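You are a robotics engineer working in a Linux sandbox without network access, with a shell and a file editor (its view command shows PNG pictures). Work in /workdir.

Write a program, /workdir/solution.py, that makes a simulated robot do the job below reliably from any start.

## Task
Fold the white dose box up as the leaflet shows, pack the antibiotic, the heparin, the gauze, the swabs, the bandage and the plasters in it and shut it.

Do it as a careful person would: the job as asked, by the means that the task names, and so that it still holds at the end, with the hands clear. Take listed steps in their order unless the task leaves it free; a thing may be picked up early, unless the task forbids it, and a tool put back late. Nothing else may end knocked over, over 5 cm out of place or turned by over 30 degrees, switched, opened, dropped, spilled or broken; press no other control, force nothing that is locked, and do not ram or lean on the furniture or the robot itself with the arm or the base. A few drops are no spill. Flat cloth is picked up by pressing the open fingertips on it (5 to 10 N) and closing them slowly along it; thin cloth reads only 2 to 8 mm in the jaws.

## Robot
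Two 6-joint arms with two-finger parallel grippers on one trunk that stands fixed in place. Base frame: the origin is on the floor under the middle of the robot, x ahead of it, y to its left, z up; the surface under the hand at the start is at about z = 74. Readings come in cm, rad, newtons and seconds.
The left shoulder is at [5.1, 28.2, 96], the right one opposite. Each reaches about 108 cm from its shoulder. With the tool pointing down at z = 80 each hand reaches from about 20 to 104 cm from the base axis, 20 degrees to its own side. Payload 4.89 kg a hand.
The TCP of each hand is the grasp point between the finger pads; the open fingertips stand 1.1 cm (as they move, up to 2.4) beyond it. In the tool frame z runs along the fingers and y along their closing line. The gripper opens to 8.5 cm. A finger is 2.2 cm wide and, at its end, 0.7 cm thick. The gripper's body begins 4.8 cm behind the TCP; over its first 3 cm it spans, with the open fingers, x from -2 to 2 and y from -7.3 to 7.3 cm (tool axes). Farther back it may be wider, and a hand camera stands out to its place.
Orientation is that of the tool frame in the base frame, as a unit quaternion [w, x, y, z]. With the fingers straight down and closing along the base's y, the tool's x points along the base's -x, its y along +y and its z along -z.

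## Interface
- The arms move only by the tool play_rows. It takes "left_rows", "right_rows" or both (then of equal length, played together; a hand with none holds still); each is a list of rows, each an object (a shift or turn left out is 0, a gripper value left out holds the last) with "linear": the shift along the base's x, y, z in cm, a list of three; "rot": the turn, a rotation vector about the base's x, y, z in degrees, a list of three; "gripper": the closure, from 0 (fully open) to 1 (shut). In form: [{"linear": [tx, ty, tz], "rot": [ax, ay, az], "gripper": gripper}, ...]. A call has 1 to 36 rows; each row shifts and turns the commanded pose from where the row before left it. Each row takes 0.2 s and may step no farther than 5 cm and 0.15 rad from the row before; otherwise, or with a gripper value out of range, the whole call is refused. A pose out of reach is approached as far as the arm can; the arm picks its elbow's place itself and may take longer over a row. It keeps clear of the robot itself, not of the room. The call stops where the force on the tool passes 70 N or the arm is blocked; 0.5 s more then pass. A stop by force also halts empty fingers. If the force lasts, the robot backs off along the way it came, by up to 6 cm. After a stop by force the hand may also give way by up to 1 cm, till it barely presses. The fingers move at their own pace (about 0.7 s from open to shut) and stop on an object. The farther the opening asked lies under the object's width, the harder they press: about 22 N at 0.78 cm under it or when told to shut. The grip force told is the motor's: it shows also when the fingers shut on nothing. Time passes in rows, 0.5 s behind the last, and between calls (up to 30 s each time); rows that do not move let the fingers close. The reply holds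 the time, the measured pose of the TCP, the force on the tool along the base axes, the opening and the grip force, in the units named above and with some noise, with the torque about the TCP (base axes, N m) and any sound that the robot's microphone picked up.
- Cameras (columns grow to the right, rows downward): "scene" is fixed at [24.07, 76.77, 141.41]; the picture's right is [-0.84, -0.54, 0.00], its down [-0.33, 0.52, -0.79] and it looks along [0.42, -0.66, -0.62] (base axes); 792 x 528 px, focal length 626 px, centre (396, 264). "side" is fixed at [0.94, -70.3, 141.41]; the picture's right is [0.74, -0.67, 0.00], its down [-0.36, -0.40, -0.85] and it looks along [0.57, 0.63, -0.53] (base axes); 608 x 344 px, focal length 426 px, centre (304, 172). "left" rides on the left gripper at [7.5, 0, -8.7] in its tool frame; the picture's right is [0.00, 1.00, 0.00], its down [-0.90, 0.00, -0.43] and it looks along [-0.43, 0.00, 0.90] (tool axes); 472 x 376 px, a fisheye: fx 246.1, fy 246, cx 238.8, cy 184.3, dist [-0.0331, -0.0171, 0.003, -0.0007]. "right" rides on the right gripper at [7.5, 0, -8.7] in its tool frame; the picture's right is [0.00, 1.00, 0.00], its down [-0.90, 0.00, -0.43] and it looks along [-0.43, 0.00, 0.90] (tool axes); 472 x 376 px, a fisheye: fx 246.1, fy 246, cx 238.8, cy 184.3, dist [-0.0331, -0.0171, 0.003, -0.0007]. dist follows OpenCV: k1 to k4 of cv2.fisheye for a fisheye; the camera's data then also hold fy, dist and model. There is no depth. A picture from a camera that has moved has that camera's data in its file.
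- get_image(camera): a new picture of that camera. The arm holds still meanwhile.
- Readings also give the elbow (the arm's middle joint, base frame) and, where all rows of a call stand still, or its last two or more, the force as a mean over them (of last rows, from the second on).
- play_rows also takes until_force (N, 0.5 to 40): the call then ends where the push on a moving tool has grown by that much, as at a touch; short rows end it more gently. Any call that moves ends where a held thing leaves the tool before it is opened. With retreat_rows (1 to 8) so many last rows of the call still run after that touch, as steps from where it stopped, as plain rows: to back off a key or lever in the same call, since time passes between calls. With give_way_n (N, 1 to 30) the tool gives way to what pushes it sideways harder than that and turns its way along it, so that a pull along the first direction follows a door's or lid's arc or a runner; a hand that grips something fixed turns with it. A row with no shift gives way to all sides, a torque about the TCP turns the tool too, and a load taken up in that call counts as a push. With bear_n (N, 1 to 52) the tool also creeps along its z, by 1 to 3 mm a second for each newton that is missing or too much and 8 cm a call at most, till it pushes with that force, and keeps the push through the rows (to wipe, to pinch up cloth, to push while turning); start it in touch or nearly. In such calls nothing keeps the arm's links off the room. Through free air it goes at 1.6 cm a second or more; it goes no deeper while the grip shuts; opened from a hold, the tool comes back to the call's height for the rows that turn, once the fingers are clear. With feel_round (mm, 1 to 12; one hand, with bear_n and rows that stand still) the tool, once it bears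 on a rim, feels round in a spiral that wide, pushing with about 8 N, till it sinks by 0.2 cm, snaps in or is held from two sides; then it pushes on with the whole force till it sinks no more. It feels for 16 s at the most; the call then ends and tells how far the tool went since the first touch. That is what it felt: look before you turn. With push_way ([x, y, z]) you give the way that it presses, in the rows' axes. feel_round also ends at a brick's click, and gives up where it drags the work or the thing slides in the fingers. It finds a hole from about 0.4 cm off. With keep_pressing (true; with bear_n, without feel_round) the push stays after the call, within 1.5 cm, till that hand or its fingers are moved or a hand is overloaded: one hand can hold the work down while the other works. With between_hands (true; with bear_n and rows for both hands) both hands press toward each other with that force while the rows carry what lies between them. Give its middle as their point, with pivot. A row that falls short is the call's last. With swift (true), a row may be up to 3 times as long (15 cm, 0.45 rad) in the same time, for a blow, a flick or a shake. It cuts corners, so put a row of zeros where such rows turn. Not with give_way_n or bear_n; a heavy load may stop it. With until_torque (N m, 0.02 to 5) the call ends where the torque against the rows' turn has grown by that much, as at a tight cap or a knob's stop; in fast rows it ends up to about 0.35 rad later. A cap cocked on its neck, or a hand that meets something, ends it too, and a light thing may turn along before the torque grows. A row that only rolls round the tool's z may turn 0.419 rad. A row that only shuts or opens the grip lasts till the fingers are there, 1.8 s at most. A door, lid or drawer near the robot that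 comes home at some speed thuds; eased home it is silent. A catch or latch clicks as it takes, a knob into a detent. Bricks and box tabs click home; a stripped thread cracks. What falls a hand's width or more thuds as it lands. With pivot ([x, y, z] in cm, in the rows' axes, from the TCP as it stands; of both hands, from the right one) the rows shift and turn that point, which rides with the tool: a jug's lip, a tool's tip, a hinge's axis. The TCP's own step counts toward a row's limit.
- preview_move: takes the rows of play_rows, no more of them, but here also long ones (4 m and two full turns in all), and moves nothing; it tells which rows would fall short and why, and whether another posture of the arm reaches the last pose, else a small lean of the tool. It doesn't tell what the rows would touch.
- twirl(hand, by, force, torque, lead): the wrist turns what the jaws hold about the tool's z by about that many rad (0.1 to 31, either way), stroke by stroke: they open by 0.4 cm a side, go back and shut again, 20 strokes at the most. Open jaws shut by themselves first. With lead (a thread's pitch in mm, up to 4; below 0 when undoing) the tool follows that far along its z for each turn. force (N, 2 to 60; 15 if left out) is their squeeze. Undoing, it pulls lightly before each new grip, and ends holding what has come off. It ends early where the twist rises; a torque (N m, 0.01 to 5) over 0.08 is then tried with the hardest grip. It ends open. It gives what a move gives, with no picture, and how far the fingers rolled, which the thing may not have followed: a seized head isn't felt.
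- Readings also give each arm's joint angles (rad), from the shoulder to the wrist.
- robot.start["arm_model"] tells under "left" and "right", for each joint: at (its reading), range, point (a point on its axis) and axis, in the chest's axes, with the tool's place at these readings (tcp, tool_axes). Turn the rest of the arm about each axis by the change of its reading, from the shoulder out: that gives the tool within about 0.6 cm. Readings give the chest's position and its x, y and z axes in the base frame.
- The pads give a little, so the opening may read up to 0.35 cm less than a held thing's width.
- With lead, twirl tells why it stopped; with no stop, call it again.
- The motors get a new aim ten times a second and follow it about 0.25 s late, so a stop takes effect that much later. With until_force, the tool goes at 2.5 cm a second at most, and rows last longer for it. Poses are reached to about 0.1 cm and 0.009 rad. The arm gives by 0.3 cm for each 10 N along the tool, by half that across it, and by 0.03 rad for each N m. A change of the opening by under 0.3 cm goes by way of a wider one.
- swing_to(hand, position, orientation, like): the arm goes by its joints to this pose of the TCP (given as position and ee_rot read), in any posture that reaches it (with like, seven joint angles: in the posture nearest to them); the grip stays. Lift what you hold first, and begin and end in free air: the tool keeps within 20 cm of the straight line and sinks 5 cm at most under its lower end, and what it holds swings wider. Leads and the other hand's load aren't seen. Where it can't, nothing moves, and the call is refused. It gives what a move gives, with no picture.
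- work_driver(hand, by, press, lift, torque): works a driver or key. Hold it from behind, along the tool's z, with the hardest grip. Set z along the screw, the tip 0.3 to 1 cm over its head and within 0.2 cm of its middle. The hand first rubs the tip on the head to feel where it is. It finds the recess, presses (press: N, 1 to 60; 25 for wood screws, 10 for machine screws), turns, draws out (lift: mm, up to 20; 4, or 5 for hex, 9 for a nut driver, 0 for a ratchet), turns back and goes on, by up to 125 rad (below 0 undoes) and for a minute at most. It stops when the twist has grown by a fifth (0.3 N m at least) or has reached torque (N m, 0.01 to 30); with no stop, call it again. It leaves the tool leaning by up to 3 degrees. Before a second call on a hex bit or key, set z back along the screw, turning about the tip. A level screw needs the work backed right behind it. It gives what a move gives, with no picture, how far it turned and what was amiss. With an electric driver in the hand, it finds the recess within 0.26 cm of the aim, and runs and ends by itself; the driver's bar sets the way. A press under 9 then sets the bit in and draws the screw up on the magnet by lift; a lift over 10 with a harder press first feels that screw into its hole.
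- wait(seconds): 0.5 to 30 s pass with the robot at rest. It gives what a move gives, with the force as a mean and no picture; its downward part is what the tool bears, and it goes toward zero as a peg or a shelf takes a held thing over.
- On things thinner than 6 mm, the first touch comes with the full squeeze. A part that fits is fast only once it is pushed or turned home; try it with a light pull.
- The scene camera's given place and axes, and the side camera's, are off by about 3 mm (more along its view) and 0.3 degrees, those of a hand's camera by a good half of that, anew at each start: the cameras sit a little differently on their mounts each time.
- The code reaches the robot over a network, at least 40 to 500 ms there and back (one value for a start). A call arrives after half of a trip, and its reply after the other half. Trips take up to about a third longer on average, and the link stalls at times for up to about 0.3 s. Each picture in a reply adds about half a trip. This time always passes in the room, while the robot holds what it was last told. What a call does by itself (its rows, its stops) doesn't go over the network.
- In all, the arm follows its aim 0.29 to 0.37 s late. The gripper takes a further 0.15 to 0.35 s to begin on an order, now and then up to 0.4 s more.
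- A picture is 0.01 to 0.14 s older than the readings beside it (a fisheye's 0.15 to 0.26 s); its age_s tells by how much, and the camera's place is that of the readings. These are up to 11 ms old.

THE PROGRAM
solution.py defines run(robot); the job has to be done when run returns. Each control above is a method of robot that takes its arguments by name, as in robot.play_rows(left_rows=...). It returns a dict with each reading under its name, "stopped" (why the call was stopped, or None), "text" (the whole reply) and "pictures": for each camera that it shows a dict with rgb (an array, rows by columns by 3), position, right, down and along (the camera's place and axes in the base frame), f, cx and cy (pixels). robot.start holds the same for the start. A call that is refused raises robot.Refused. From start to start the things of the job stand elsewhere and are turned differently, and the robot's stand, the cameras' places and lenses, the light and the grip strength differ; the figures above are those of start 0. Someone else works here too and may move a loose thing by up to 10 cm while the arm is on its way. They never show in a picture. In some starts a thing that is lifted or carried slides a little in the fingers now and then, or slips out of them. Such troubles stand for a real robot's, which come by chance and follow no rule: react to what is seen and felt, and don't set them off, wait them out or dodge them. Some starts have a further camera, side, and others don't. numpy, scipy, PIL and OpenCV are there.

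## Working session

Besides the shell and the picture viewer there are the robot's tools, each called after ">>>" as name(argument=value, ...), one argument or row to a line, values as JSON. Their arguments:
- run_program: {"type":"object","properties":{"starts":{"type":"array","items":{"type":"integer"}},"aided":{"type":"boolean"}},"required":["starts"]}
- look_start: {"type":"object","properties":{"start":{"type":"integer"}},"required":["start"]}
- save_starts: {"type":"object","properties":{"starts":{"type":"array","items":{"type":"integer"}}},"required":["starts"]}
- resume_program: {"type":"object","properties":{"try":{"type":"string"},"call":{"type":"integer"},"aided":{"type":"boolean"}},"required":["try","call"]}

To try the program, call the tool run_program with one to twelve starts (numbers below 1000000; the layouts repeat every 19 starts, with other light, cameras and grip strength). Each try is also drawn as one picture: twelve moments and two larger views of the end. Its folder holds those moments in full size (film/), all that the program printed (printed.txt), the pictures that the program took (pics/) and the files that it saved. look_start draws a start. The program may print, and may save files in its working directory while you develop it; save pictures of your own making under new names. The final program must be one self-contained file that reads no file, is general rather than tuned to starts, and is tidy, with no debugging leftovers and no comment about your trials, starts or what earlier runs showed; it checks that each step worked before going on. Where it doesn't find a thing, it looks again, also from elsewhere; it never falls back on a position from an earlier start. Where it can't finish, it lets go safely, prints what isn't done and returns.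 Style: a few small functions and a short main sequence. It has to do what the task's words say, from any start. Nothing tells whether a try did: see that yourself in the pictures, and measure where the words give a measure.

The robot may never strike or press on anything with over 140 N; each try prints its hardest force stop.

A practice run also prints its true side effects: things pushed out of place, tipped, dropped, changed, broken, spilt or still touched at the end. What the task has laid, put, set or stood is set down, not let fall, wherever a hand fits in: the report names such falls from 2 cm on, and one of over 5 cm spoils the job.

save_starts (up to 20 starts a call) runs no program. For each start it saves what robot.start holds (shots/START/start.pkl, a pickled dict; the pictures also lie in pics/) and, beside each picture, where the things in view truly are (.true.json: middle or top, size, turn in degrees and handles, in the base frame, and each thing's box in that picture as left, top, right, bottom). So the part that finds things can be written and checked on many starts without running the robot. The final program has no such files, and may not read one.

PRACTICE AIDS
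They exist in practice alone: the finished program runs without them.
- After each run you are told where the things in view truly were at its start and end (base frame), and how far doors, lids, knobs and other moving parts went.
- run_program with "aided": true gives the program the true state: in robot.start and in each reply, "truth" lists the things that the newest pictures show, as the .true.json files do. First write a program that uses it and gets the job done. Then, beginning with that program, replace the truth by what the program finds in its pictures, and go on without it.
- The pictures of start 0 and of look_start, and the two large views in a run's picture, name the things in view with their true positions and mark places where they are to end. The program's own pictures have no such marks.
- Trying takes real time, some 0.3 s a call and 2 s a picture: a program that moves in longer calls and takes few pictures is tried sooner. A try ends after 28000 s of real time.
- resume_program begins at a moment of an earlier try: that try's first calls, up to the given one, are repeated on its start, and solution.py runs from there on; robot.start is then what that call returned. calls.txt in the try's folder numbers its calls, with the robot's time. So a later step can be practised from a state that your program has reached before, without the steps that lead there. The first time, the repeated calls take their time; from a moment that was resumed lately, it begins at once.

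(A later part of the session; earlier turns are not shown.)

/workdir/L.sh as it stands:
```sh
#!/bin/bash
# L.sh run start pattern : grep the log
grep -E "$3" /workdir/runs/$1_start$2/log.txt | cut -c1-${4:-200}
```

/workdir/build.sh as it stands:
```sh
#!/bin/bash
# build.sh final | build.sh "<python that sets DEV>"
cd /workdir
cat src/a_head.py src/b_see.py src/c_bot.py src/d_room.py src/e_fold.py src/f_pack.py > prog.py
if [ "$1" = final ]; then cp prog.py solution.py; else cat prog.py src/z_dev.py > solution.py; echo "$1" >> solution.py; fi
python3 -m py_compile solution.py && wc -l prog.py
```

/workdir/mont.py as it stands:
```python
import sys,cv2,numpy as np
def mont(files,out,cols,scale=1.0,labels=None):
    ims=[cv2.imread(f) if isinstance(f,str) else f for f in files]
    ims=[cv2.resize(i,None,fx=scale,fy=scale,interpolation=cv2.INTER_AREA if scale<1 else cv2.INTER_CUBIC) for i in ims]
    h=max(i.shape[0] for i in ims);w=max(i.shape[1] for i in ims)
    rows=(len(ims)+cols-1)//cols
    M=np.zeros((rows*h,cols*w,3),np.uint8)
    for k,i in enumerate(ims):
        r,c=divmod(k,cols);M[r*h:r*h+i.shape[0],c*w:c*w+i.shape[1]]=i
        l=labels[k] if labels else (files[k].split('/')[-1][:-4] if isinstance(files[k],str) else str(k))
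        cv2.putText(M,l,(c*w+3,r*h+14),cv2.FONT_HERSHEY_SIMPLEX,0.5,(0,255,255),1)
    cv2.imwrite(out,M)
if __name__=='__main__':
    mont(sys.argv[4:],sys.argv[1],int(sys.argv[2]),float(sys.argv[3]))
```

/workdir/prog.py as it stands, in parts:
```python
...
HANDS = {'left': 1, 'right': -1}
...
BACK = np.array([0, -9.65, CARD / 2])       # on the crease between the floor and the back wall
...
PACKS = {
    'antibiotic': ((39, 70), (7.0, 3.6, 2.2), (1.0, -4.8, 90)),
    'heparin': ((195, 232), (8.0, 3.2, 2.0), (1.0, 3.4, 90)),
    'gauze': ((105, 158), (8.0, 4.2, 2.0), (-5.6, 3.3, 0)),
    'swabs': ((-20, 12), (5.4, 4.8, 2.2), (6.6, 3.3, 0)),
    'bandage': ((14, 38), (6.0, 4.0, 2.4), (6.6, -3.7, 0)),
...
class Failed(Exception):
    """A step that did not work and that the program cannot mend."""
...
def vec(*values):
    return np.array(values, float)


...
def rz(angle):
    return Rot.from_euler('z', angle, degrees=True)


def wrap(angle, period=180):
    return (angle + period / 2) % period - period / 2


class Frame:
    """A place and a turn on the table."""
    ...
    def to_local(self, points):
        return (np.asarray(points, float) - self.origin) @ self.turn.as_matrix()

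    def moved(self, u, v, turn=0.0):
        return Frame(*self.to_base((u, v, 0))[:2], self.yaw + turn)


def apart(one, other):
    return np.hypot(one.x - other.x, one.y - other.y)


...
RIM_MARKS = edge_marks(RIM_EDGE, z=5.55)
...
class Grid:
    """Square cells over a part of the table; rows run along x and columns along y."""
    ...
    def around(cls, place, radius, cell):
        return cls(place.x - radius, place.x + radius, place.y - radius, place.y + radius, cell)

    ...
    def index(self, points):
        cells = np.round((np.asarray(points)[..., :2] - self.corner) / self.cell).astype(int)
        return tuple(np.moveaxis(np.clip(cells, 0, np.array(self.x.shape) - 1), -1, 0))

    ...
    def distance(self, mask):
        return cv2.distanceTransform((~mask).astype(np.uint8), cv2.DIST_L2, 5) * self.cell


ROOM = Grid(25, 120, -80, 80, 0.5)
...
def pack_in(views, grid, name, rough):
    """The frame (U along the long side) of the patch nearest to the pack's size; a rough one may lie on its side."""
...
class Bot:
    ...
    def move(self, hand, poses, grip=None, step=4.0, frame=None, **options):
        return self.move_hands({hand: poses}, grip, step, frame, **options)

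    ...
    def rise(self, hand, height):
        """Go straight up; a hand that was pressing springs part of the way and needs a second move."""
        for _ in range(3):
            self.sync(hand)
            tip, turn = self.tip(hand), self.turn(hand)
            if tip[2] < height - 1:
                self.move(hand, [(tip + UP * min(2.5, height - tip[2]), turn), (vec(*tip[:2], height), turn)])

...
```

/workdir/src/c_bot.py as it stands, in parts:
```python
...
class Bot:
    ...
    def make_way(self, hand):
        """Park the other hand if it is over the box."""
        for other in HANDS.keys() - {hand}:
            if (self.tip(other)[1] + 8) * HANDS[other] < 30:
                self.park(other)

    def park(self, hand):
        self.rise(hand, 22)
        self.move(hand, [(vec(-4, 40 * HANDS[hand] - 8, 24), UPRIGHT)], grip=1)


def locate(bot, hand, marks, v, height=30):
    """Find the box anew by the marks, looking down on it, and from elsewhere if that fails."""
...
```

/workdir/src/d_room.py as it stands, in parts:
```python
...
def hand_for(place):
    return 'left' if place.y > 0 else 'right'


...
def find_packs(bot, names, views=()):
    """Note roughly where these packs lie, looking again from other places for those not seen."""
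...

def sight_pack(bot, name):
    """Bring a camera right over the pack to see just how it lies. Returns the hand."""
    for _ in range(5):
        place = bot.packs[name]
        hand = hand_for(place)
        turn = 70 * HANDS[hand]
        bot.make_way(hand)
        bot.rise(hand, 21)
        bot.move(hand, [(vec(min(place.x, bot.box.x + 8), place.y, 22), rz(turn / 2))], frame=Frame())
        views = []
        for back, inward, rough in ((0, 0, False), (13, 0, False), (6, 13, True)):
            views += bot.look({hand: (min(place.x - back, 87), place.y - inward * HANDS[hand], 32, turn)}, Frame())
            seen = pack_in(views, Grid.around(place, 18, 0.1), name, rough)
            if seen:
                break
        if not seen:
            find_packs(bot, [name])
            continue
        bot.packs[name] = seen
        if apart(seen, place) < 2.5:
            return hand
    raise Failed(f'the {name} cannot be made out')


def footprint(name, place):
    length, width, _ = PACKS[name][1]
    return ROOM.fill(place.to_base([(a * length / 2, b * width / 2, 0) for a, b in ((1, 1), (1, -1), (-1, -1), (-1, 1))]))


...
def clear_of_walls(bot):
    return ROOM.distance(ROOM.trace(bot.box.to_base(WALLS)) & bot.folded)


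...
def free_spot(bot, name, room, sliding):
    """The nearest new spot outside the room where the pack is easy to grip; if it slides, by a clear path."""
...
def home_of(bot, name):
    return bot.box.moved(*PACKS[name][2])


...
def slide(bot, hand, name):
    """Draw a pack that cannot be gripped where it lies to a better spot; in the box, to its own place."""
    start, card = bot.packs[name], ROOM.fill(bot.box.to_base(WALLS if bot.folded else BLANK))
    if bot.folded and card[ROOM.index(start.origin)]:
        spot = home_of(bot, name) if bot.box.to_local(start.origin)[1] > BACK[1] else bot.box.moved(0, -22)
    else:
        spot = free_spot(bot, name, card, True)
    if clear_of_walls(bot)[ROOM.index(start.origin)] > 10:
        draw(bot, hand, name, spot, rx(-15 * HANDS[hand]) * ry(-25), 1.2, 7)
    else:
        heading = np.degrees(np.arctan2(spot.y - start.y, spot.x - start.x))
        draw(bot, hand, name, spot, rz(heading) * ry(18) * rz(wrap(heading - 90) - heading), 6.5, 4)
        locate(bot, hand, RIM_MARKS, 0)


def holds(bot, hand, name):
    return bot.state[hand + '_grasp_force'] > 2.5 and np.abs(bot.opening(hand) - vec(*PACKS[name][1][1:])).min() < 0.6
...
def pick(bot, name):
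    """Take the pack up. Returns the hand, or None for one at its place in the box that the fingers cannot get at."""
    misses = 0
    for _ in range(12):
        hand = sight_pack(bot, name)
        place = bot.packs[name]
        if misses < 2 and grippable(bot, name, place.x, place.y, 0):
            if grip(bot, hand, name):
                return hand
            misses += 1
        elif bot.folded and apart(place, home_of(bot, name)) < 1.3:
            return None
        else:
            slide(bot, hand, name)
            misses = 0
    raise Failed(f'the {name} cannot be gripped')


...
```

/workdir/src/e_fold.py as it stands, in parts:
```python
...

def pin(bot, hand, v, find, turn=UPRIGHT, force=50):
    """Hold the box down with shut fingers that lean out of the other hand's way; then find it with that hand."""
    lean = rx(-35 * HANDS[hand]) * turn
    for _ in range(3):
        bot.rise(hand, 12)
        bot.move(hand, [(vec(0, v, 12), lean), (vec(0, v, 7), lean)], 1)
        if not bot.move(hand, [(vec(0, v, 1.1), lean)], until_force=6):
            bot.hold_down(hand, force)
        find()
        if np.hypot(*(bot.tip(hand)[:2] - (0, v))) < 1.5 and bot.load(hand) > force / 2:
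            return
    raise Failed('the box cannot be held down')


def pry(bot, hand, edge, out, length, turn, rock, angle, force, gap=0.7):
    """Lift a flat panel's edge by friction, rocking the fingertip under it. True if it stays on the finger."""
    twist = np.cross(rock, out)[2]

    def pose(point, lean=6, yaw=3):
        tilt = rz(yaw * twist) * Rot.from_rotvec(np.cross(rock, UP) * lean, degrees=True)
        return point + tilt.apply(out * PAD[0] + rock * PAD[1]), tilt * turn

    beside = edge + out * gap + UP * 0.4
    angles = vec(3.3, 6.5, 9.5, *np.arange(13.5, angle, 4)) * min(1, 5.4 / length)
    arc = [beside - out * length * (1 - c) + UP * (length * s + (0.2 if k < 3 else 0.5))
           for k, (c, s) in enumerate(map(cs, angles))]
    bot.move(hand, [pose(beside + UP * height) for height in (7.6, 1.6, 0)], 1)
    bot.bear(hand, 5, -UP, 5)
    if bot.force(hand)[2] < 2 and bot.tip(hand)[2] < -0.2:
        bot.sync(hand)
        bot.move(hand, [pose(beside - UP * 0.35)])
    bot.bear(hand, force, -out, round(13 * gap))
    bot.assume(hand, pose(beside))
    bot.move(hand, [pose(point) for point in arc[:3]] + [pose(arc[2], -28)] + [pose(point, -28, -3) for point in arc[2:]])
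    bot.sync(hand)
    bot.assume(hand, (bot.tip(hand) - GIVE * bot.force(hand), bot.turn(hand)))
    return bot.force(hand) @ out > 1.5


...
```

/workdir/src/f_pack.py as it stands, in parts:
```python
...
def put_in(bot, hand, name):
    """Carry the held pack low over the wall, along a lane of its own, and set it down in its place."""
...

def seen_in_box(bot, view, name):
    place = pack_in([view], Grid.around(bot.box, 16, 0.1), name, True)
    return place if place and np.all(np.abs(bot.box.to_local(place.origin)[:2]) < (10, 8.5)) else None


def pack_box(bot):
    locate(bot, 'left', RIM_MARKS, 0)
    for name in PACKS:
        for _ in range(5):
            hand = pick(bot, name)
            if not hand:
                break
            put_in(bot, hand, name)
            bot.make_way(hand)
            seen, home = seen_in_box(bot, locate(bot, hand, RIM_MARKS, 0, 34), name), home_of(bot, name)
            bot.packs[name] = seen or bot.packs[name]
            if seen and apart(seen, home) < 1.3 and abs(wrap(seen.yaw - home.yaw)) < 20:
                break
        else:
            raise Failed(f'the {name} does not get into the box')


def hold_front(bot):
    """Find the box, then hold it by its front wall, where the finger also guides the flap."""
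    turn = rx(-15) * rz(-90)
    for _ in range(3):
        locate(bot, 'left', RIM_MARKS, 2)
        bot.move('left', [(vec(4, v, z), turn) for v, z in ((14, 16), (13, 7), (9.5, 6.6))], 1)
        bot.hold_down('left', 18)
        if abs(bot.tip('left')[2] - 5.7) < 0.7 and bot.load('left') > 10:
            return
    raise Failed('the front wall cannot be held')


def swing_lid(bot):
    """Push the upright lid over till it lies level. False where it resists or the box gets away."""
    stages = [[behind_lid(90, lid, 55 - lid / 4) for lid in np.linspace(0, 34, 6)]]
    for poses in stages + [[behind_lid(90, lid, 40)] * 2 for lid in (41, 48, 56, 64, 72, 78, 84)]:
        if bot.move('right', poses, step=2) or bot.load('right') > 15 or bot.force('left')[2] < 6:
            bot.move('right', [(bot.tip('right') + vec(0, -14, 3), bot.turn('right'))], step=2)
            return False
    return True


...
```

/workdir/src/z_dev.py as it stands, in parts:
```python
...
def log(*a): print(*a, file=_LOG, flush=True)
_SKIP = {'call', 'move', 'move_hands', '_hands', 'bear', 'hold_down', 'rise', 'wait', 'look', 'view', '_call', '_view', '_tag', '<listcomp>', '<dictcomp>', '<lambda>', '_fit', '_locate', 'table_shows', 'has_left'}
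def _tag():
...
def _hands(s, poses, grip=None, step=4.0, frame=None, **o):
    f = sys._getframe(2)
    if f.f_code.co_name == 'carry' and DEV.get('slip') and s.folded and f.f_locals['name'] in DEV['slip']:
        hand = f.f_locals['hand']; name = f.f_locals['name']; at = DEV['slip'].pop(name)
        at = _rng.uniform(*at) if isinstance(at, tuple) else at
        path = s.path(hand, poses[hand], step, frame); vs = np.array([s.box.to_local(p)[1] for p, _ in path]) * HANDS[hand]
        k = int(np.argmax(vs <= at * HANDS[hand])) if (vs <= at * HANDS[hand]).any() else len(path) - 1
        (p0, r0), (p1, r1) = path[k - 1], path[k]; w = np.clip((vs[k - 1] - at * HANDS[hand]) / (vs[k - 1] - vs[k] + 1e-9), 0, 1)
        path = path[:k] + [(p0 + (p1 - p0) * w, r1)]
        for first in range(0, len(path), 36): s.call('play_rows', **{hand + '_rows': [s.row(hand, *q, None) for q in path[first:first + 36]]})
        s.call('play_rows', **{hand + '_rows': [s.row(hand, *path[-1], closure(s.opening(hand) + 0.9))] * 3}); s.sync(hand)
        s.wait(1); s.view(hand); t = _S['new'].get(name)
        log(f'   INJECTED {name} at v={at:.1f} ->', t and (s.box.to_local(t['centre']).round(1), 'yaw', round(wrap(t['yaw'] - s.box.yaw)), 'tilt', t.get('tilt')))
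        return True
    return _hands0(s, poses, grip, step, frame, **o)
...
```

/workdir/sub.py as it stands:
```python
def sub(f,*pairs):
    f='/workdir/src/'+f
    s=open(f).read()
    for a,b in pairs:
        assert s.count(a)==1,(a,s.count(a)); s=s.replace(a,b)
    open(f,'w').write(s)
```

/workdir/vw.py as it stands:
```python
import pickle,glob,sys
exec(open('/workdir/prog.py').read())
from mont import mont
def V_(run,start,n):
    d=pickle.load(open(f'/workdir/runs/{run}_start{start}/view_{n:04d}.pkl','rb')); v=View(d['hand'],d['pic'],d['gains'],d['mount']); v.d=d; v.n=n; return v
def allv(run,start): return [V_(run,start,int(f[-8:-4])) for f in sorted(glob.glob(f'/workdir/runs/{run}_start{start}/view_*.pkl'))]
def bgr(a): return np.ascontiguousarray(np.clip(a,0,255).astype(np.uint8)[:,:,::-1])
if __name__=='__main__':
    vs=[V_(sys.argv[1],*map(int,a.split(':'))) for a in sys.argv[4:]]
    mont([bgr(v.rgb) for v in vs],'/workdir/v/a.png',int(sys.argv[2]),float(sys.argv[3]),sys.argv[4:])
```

```bash
cd /workdir && python3 - <<'E'
from sub import sub
import re
src=open('src/f_pack.py').read()
a=src.index('def pack_box'); b=src.index('def swing_lid')
hold=src[src.index('def hold_front'):b]
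src=src[:a]+'''def put_away(bot, name):
    for _ in range(5):
        hand = pick(bot, name)
        if not hand:
            return
        put_in(bot, hand, name)
        seen, home = seen_in_box(bot, look_in_box(bot, hand), name), home_of(bot, name)
        bot.packs[name] = seen or bot.packs[name]
        if seen and apart(seen, home) < 1.3 and abs(wrap(seen.yaw - home.yaw)) < 20:
            return
    raise Failed(f'the {name} does not get into the box')


def pack_box(bot):
    for _ in range(4):
        view = look_in_box(bot, 'left')
        missing = [name for name in PACKS if not seen_in_box(bot, view, name)]
        if not missing:
            return
        for name in missing:
            put_away(bot, name)
    raise Failed('not all packs are seen in the box')


'''+src[b:]
src=src.replace('''def seen_in_box''','''def look_in_box(bot, hand):
    bot.make_way(hand)
    return locate(bot, hand, RIM_MARKS, 0, 34)


def seen_in_box''')
open('src/f_pack.py','w').write(src)
e=open('src/e_fold.py').read()
a=e.index('def pin('); b=e.index('def pry(')
pin=e[a:b]; e=e[:a]+e[b:]
open('src/e_fold.py','w').write(e)
c=open('src/c_bot.py').read()
open('src/c_bot.py','w').write(c+pin+hold)
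sub('d_room.py',('''    if bot.folded and card[ROOM.index(start.origin)]:
        spot = home_of(bot, name) if bot.box.to_local(start.origin)[1] > BACK[1] else bot.box.moved(0, -22)
    else:
        spot = free_spot(bot, name, card, True)
''','''    if not (bot.folded and card[ROOM.index(start.origin)]):
        spot = free_spot(bot, name, card, True)
    elif bot.box.to_local(start.origin)[1] > BACK[1]:
        bot.park('left')
        pin(bot, 'right', -20, lambda: locate(bot, 'left', RIM_MARKS, 0), force=20)
        hand, spot = 'left', home_of(bot, name)
    else:
        bot.park('right')
        hold_front(bot)
        hand, spot = 'right', bot.box.moved(0, -22)
'''),
('''        locate(bot, hand, RIM_MARKS, 0)


def holds''','''        look_in_box(bot, hand)


def holds'''),
('''    if clear_of_walls(bot)[ROOM.index(start.origin)] > 10:''','''    if not bot.folded or ROOM.distance(card)[ROOM.index(start.origin)] > 10:'''))
f=open('src/f_pack.py').read()
a=f.index('def look_in_box'); b=f.index('def seen_in_box')
look=f[a:b]; open('src/f_pack.py','w').write(f[:a]+f[b:])
c=open('src/c_bot.py').read()
open('src/c_bot.py','w').write(c.replace('def pin(',look+'def pin('))
E
tail -50 src/c_bot.py; sed -n '/^def slide/,/^def holds/p' src/d_room.py
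```

```text
                self.park(other)

    def park(self, hand):
        self.rise(hand, 22)
        self.move(hand, [(vec(-4, 40 * HANDS[hand] - 8, 24), UPRIGHT)], grip=1)


def locate(bot, hand, marks, v, height=30):
    """Find the box anew by the marks, looking down on it, and from elsewhere if that fails."""
    bot.rise(hand, 12)
    for u, higher, turn in ((-5, 0, 0), (-2, 4, -40 * HANDS[hand]), (-9, 10, 0)):
        views = bot.look({hand: (u, v, height + higher, turn)})
        box, share = find_frame(views, bot.box, marks)
        if share > 0.55:
            bot.box = box
            return views[0]
    raise Failed('the box is not to be seen')


def look_in_box(bot, hand):
    bot.make_way(hand)
    return locate(bot, hand, RIM_MARKS, 0, 34)


def pin(bot, hand, v, find, turn=UPRIGHT, force=50):
    """Hold the box down with shut fingers that lean out of the other hand's way; then find it with that hand."""
    lean = rx(-35 * HANDS[hand]) * turn
    for _ in range(3):
        bot.rise(hand, 12)
        bot.move(hand, [(vec(0, v, 12), lean), (vec(0, v, 7), lean)], 1)
        if not bot.move(hand, [(vec(0, v, 1.1), lean)], until_force=6):
            bot.hold_down(hand, force)
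        find()
        if np.hypot(*(bot.tip(hand)[:2] - (0, v))) < 1.5 and bot.load(hand) > force / 2:
            return
    raise Failed('the box cannot be held down')


def hold_front(bot):
    """Find the box, then hold it by its front wall, where the finger also guides the flap."""
    turn = rx(-15) * rz(-90)
    for _ in range(3):
        locate(bot, 'left', RIM_MARKS, 2)
        bot.move('left', [(vec(4, v, z), turn) for v, z in ((14, 16), (13, 7), (9.5, 6.6))], 1)
        bot.hold_down('left', 18)
        if abs(bot.tip('left')[2] - 5.7) < 0.7 and bot.load('left') > 10:
            return
    raise Failed('the front wall cannot be held')


def slide(bot, hand, name):
    """Draw a pack that cannot be gripped where it lies to a better spot; in the box, to its own place."""
    start, card = bot.packs[name], ROOM.fill(bot.box.to_base(WALLS if bot.folded else BLANK))
    if not (bot.folded and card[ROOM.index(start.origin)]):
        spot = free_spot(bot, name, card, True)
    elif bot.box.to_local(start.origin)[1] > BACK[1]:
        bot.park('left')
        pin(bot, 'right', -20, lambda: locate(bot, 'left', RIM_MARKS, 0), force=20)
        hand, spot = 'left', home_of(bot, name)
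    else:
        bot.park('right')
        hold_front(bot)
        hand, spot = 'right', bot.box.moved(0, -22)
    if not bot.folded or ROOM.distance(card)[ROOM.index(start.origin)] > 10:
        draw(bot, hand, name, spot, rx(-15 * HANDS[hand]) * ry(-25), 1.2, 7)
    else:
        heading = np.degrees(np.arctan2(spot.y - start.y, spot.x - start.x))
        draw(bot, hand, name, spot, rz(heading) * ry(18) * rz(wrap(heading - 90) - heading), 6.5, 4)
        look_in_box(bot, hand)


def holds(bot, hand, name):
```

```bash
cd /workdir && sed -i "s/'table_shows', 'has_left'}/'table_shows', 'has_left', 'look_in_box'}/" src/z_dev.py && sed -i "s/        for first in range(0, len(path), 36): s.call('play_rows', \*\*{hand + '_rows': \[s.row(hand, \*q, None) for q in path\[first:first + 36\]\]})/&\n        if s.state['stopped']: s.sync(hand); DEV['slip'][name] = at; log('   NATURAL SLIP'); return True/" src/z_dev.py && ./build.sh "DEV={'first':8,'slip':{'antibiotic':7.5,'heparin':9.3,'gauze':7.5,'swabs':-33,'bandage':-11,'plasters':-8}}"
```

```text
1222 prog.py
```

>>> resume_program(
  try="053_start10",
  call=245,
  aided=true,
)

```text
start 10: the program ran to its end; ended at 1144 s after 355 calls; force stops 0; side effects: none; picture: runs/056_start10/film.png
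truly, at the start (base frame, cm): white dose box middle [75.5, 11.0, 74.1], turned -172.0 degrees; antibiotic middle [87.6, 37.6, 75.1], turned -130.0 degrees; white dose box inside top [75.5, 10.8, 74.3], turned -172.0 degrees; heparin middle [65.7, 42.4, 75.0], turned 109.0 degrees; gauze middle [89.8, 50.6, 75.0], turned -83.0 degrees; swabs middle [73.3, -41.8, 75.1], turned 171.0 degrees; bandage middle [89.1, -50.2, 75.2], turned -159.0 degrees; plasters middle [93.3, -35.6, 74.9], turned -121.0 degrees; white dose box right lid wing middle [66.3, -15.1, 74.1], turned to 0.0 degrees (shut 90.0, open 0.0); white dose box lid flap middle [80.5, -24.2, 74.1], turned to 0.0 degrees (shut 90.0, open 0.0); white dose box right back ear middle [63.6, -3.1, 74.1], turned to 0.0 degrees (shut 90.0, open 0.0); white dose box lid middle [78.9, -12.9, 74.1], turned to 0.0 degrees (shut 90.0, open 0.0); white dose box right front ear middle [60.1, 21.1, 74.1], turned to -0.0 degrees (shut 90.0, open 0.0); white dose box inner wall middle [72.9, 29.0, 74.1], turned to -0.0 degrees (shut 90.0, open 0.0); white dose box wall top middle [73.3, 26.1, 74.1], turned to -0.0 degrees (shut 90.0, open 0.0); white dose box front wall middle [73.7, 23.2, 74.1], turned to -0.0 degrees (shut 90.0, open 0.0)
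truly, at the end (base frame, cm): white dose box middle [71.2, 6.7, 74.1], turned -177.0 degrees; antibiotic middle [71.9, 12.8, 77.7], turned -87.0 degrees; white dose box inside top [71.2, 6.5, 74.3], turned -177.0 degrees; heparin middle [65.7, 42.4, 75.0], turned 109.0 degrees; gauze middle [89.8, 50.6, 75.0], turned -83.0 degrees; swabs middle [73.3, -41.8, 75.1], turned 171.0 degrees; bandage middle [89.1, -50.2, 75.2], turned -159.0 degrees; plasters middle [93.3, -35.6, 74.9], turned -121.0 degrees; white dose box wall top middle [70.8, 16.0, 79.5], turned to 78.4 degrees (shut 90.0, open 0.0); white dose box left side middle [82.4, 7.2, 76.8], turned to 89.5 degrees (shut 90.0, open 0.0); white dose box inner wall middle [70.8, 15.6, 77.0], turned to 100.7 degrees (shut 90.0, open 0.0); white dose box front wall middle [70.8, 16.4, 76.8], turned to 89.6 degrees (shut 90.0, open 0.0); white dose box left back ear middle [79.9, -2.3, 76.8], turned to 88.8 degrees (shut 90.0, open 0.0); white dose box right side middle [60.0, 6.1, 76.8], turned to 88.7 degrees (shut 90.0, open 0.0); white dose box right back ear middle [63.4, -3.1, 76.9], turned to 88.5 degrees (shut 90.0, open 0.0); white dose box right front ear middle [62.5, 15.6, 76.9], turned to 89.6 degrees (shut 90.0, open 0.0)
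truly, parts that move: white dose box right lid wing turns from 90 (shut) to 0 (open) degrees: 0 at the start, 0 to 95.8 on the way, 95.6 at the end; white dose box lid flap turns from 90 (shut) to 0 (open) degrees: 0 at the start, 0 to 79.1 on the way, 78.9 at the end; white dose box right back ear turns from 90 (shut) to 0 (open) degrees: 0 at the start, 0 to 88.7 on the way, 88.5 at the end; white dose box lid turns from 90 (shut) to 0 (open) degrees: 0 at the start, -1 to 0.1 on the way, -0.3 at the end; white dose box right front ear turns from 90 (shut) to 0 (open) degrees: -0 at the start, -0 to 89.6 on the way, 89.6 at the end; white dose box inner wall turns from 90 (shut) to 0 (open) degrees: -0 at the start, -0 to 100.7 on the way, 100.7 at the end; white dose box wall top turns from 90 (shut) to 0 (open) degrees: -0 at the start, -0 to 78.7 on the way, 78.4 at the end; white dose box front wall turns from 90 (shut) to 0 (open) degrees: -0 at the start, -0 to 89.6 on the way, 89.6 at the end
Stopped: the antibiotic cannot be gripped. Not done: pack the box; shut the lid.
```

```bash
cd /workdir; cat > C.sh <<'E'
#!/bin/bash
# like L.sh without the angles
grep -E "$3" /workdir/runs/$1_start$2/log.txt | sed -E 's/ (wt|iw|fw|ls|rs|[lr][bf]e)-?[0-9]+//g; s/stopped in row ([0-9]+) \([a-z]+ hand\)/stop\1/; s/ o0\.0[0-9]//' | cut -c1-${4:-170}
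E
chmod +x C.sh; ./C.sh 056 10 "." | sed -n '8,75p'
```

```text
   pack #2 bandage None None
   pack #2 plasters None None
#3 545.5 sight_pack:544 l(9.53 30.44 21.97) F(0.2 -0.3 -0.1) | err(0.09 -0.03 -0.0) lf79 rlw96 llw99 
#4 547.7 sight_pack:547.look l(20.05 37.17 21.06) F(-0.2 0.1 -0.3) | err(0.09 -0.03 -0.0) lf79 rlw96 llw99 
   pack #5 antibiotic (88.0 37.7 51) err(0.36 0.11 1)
#6 549.6 grip:650 l(18.21 30.30 8.47) F(1.1 -0.1 -0.2) o5.26 | err(0.09 -0.03 -0.0) lf79 rlw96 
#7 553.6 grip:651 l(18.30 30.31 0.26) F(0.1 -0.6 -0.2) o5.26 | err(0.09 -0.03 -0.0) lf79 rlw96 
#8 555.1 grip:654 l(18.26 30.21 0.23) F(0.5 -0.9 0.6) o3.57 g11 | err(0.09 -0.03 -0.0) lf79 rlw96 
#9 556.5 grip:656 l(18.16 30.22 3.54) F(0.6 -0.3 -0.6) o3.57 g11 | err(0.09 -0.03 -0.0) lf79 rlw96 
#10 560.5 carry:694 l(0.89 7.44 7.48) F(-0.7 0.4 -0.3) o3.57 g11 | err(0.09 -0.03 0.0) 
#11 562.2 carry:694 l(0.88 7.46 7.49) F(0.8 -0.6 0.4) o4.49 | err(0.09 -0.03 0.0) 
#12 563.8 carry:694.wait l(0.88 7.46 7.49) F(0.4 -0.5 -0.3) o4.49 r(-3.94 -47.60 24.04) F(0.6 -0.1 1.1) | err(0.09 -0.03 0.0) 
   INJECTED antibiotic at v=7.5 -> (array([0.9, 6.4, 3.8]), 'yaw', -90, 'tilt', 54)
#14 565.3 carry:700.rise l(0.88 7.45 14.01) F(-0.0 -0.8 0.1) o4.54 | err(0.09 -0.03 0.0) 
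#15 569.0 locate:466.look l(2.43 0.05 22.86) F(-0.3 -0.3 0.0) | err(0.09 -0.03 0.0) 
   fit #16 locate:467 (71.1 6.7 2.5) q0.88 err(0.13 -0.04 -0.0)
   pack #16 antibiotic (72.8 13.7 -90) err(1.09 0.64 -3)
#17 571.2 sight_pack:544 l(2.13 7.09 22.01) F(0.5 0.5 0.3) | err(0.13 -0.04 -0.1) lf79 
#18 573.3 sight_pack:547.look l(4.67 13.69 20.96) F(0.5 -0.3 0.1) | err(0.13 -0.04 -0.1) lf79 
   pack #19 antibiotic None None
#20 575.4 sight_pack:547.look l(-7.95 14.73 21.01) F(-0.3 1.0 -0.3) | err(0.13 -0.04 -0.1) lf79 
   pack #21 antibiotic (72.8 13.9 38) err(1.11 0.83 -55)
#22 578.2 park:459 l(-4.31 32.07 23.94) F(0.0 1.0 0.3) | err(0.13 -0.04 -0.1) lf79 rlw96 llw99 
#23 580.9 pin:484 r(0.15 -20.02 6.96) F(-0.1 0.5 0.3) | err(0.13 -0.04 -0.1) llw99 rlw96 lf79 
#24 584.0 pin:485 r(-0.06 -20.12 1.23) F(0.3 -0.3 0.1) | err(0.13 -0.04 -0.1) llw99 rlw96 lf79 
#25 586.4 pin:486.hold_down20 r(-0.03 -20.15 0.40) F(-2.7 0.5 19.7) | err(0.13 -0.04 -0.1) llw99 rlw96 lf79 
#26 589.3 locate:466.look l(2.40 -0.08 18.80) F(-0.1 0.1 0.0) | err(0.13 -0.04 -0.1) llw99 rlw96 lf79 
   fit #27 locate:467 (71.1 6.7 2.6) q0.79 err(0.09 -0.05 -0.0) llw99 rlw96 lf79
#28 592.0 draw:608 l(2.10 7.79 9.15) F(0.5 -0.6 -0.7) | err(0.09 -0.05 -0.0) llw99 rlw96 lf79 
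#29 593.7 draw:609 l(2.10 7.80 7.38) F(0.1 -2.1 1.5) | err(0.09 -0.05 -0.0) llw99 rlw96 lf79 !! stop1: F
#30 595.3 draw:610.bear4 l(2.10 7.72 7.28) F(0.5 -3.0 2.9) | err(0.09 -0.05 -0.0) llw99 rlw96 lf79 
#31 598.8 draw:611.bear4 l(0.98 -4.21 5.08) F(-0.6 -0.2 -0.7) | err(0.09 -0.05 -0.1) llw99 rlw96 lf79 
#32 600.0 draw:613.rise l(0.97 -4.10 10.54) F(0.2 1.0 -0.2) | err(0.09 -0.05 -0.1) llw99 rlw96 lf79 
#33 601.3 draw:614 l(0.90 -7.48 20.42) F(-0.4 0.4 0.0) | err(0.09 -0.05 -0.1) llw99 rlw96 lf79 
#34 603.3 park:458.rise r(0.07 -20.06 20.86) F(-0.2 -0.5 0.6) | err(0.09 -0.05 -0.1) llw99 rlw96 lf79 
#35 604.4 park:458.rise r(-0.10 -20.14 22.08) F(-0.9 0.7 -0.8) | err(0.09 -0.05 -0.1) llw99 rlw96 
#36 606.8 park:459 r(-3.99 -47.91 23.95) F(0.9 -0.2 0.5) | err(0.09 -0.05 -0.0) 
#37 608.5 locate:466.look l(2.47 -0.16 22.82) F(-0.5 0.2 -0.2) | err(0.09 -0.05 0.1) 
   fit #38 locate:467 (71.1 6.7 2.5) q0.89 err(0.13 -0.05 0.0)
#39 610.6 sight_pack:544 l(1.11 -4.57 22.15) F(-0.9 -0.3 0.0) | err(0.13 -0.05 -0.1) 
#40 612.8 sight_pack:547.look l(3.82 1.98 20.76) F(0.6 0.2 -0.4) | err(0.13 -0.05 0.0) 
   pack #41 antibiotic None None
#42 614.9 sight_pack:547.look l(-9.14 2.75 20.85) F(1.0 -0.6 0.4) | err(0.13 -0.05 -0.0) lf79 
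   pack #43 antibiotic None None
#44 617.0 sight_pack:547.look l(-2.95 -10.44 21.18) F(0.8 0.1 -0.1) | err(0.13 -0.05 -0.1) rlw96 
   pack #45 antibiotic (71.9 14.5 -90) err(0.19 1.47 -3)
#46 618.9 sight_pack:544 l(1.34 7.65 21.69) F(0.5 -0.2 -0.3) | err(0.13 -0.05 -0.0) lf79 
#47 621.0 sight_pack:547.look l(3.85 14.77 20.92) F(-0.0 -0.9 0.0) | err(0.13 -0.05 -0.0) lf79 
   pack #48 antibiotic None None
#49 623.1 sight_pack:547.look l(-8.98 15.13 21.12) F(0.3 -0.1 0.4) | err(0.13 -0.05 -0.0) lf79 
   pack #50 antibiotic (72.9 13.8 36) err(1.24 0.85 -57)
#51 625.9 park:459 l(-4.15 32.21 23.96) F(0.7 0.7 -0.5) | err(0.13 -0.05 -0.0) lf79 rlw96 llw99 
#52 628.6 pin:484 r(-0.08 -19.98 7.22) F(0.1 -0.9 -0.1) | err(0.13 -0.05 -0.1) llw99 rlw96 lf79 
#53 631.8 pin:485 r(0.01 -20.08 1.02) F(-0.3 0.0 -0.4) | err(0.13 -0.05 -0.1) llw99 rlw96 lf79 
#54 634.1 pin:486.hold_down20 r(0.03 -20.09 0.40) F(-6.3 1.2 20.3) | err(0.13 -0.05 -0.1) llw99 rlw96 lf79 
#55 637.1 locate:466.look l(2.80 -0.08 18.91) F(-0.2 -0.7 -1.3) | err(0.13 -0.05 -0.1) llw99 rlw96 lf79 
   fit #56 locate:467 (71.1 6.6 2.5) q0.78 err(0.12 -0.06 -0.1) llw99 rlw96 lf79
#57 639.6 draw:608 l(1.92 7.73 8.76) F(-0.5 0.2 -1.0) | err(0.12 -0.06 -0.2) llw99 rlw96 lf79 
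#58 641.2 draw:609 l(1.98 7.74 7.36) F(-0.4 -1.5 1.0) | err(0.12 -0.06 -0.2) llw99 rlw96 lf79 !! stop1: F
#59 642.8 draw:610.bear4 l(1.98 7.68 7.27) F(-0.1 -2.9 3.0) | err(0.12 -0.06 -0.2) llw99 rlw96 lf79 
#60 646.1 draw:611.bear4 l(0.82 -4.12 5.30) F(-0.2 0.0 0.0) | err(0.12 -0.06 -0.2) llw99 rlw96 lf79 
#61 647.2 draw:613.rise l(0.72 -4.10 10.40) F(-0.2 -0.7 -0.6) | err(0.12 -0.06 -0.2) llw99 rlw96 lf79 
#62 649.5 draw:614 l(0.36 -7.37 20.45) F(0.5 0.6 -0.5) | err(0.12 -0.06 -0.2) llw99 rlw96 lf79 
#63 651.5 park:458.rise r(-0.04 -20.21 21.12) F(-1.1 0.1 -0.6) | err(0.12 -0.06 -0.2) llw99 rlw96 lf79 
#64 653.8 park:459 r(-4.07 -47.98 23.99) F(-0.9 -0.4 0.0) | err(0.12 -0.06 -0.1) 
#65 656.5 locate:466.look l(2.47 -0.03 22.79) F(0.2 -0.2 -0.1) | err(0.12 -0.06 0.0) 
   fit #66 locate:467 (71.2 6.7 2.7) q0.88 err(0.16 -0.04 0.1)
#67 658.6 sight_pack:544 l(0.89 -4.69 22.05) F(-0.1 0.0 -0.5) | err(0.16 -0.04 0.1) 
```

```bash
cd /workdir && python3 vw.py 056 4 0.7 10:16 10:19 10:21 10:45; for r in runs/05[1-5]*; do grep -A1 "sight_pack.*look" $r/log.txt | grep "pack #" | awk -v r=$r '{ if ($4=="None") n++; else k++ } END {print r, k, n}'; done
```

```text
runs/051_start10 6 
runs/051_start11 9 
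runs/051_start12 12 
runs/051_start13 10 
runs/051_start8 11 
runs/051_start9 14 
runs/052_start9  
runs/053_start10 6 
runs/054_start10  
runs/055_start10 17 5grep: runs/052_start9/log.txt: No such file or directory
```

View /workdir/v/a.png

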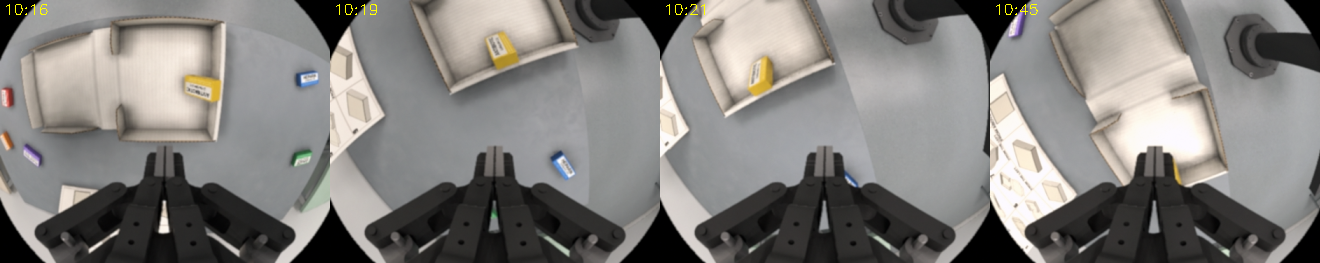

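```bash
cd /workdir && python3 - <<'E'
from sub import sub
d=open('src/d_room.py').read()
a=d.index('def sight_pack'); b=d.index('def footprint')
d=d[:a]+'''def look_at_pack(bot, hand, name):
    """How a pack lies, seen from above; where glare or a tilt spoils that, two slanted views may settle it."""
    def views(*offsets):
        eyes = [(min(place.x - back, 87), place.y - inward * HANDS[hand], 32, 70 * HANDS[hand]) for back, inward in offsets]
        return [bot.look({hand: eye}, Frame())[0] for eye in eyes]

    place = bot.packs[name]
    grid, above = Grid.around(place, 18, 0.1), views((0, 0))
    seen = pack_in(above, grid, name, False)
    if seen:
        return seen
    slanted = views((13, 0), (6, 13))
    one, other = (pack_in([view], grid, name, False) for view in slanted)
    if one and other and apart(one, other) < 1:
        return one
    return pack_in(above, grid, name, True) or pack_in(slanted, grid, name, True)


def sight_pack(bot, name):
    """Bring a camera right over the pack to see just how it lies. Returns the hand."""
    for _ in range(5):
        place = bot.packs[name]
        hand = hand_for(place)
        bot.make_way(hand)
        bot.rise(hand, 21)
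        bot.move(hand, [(vec(min(place.x, bot.box.x + 8), place.y, 22), rz(35 * HANDS[hand]))], frame=Frame())
        seen = look_at_pack(bot, hand, name)
        if not seen:
            find_packs(bot, [name])
            continue
        bot.packs[name] = seen
        if apart(seen, place) < 2.5:
            return hand
    raise Failed(f'the {name} cannot be made out')


'''+d[b:]
d=d.replace("    misses = 0\n    for _ in range(12):","    misses = 0\n    for _ in range(9):")
open('src/d_room.py','w').write(d)
E
./build.sh "DEV={'slip':{'heparin':(5,12),'gauze':(5,12),'swabs':(-36,-22),'plasters':(-16,-6)}}"; cat m3.py | head -40; nproc
```

```text
1234 prog.py
import mock
from mock import *
for box in ((71,7,-2),(62,-1,2),(66,13,3),(55,5,0)):
    dry(box,[fold_back_ears,raise_back_wall,crease_lid,pack_box,shut_lid],3.5)
2
```

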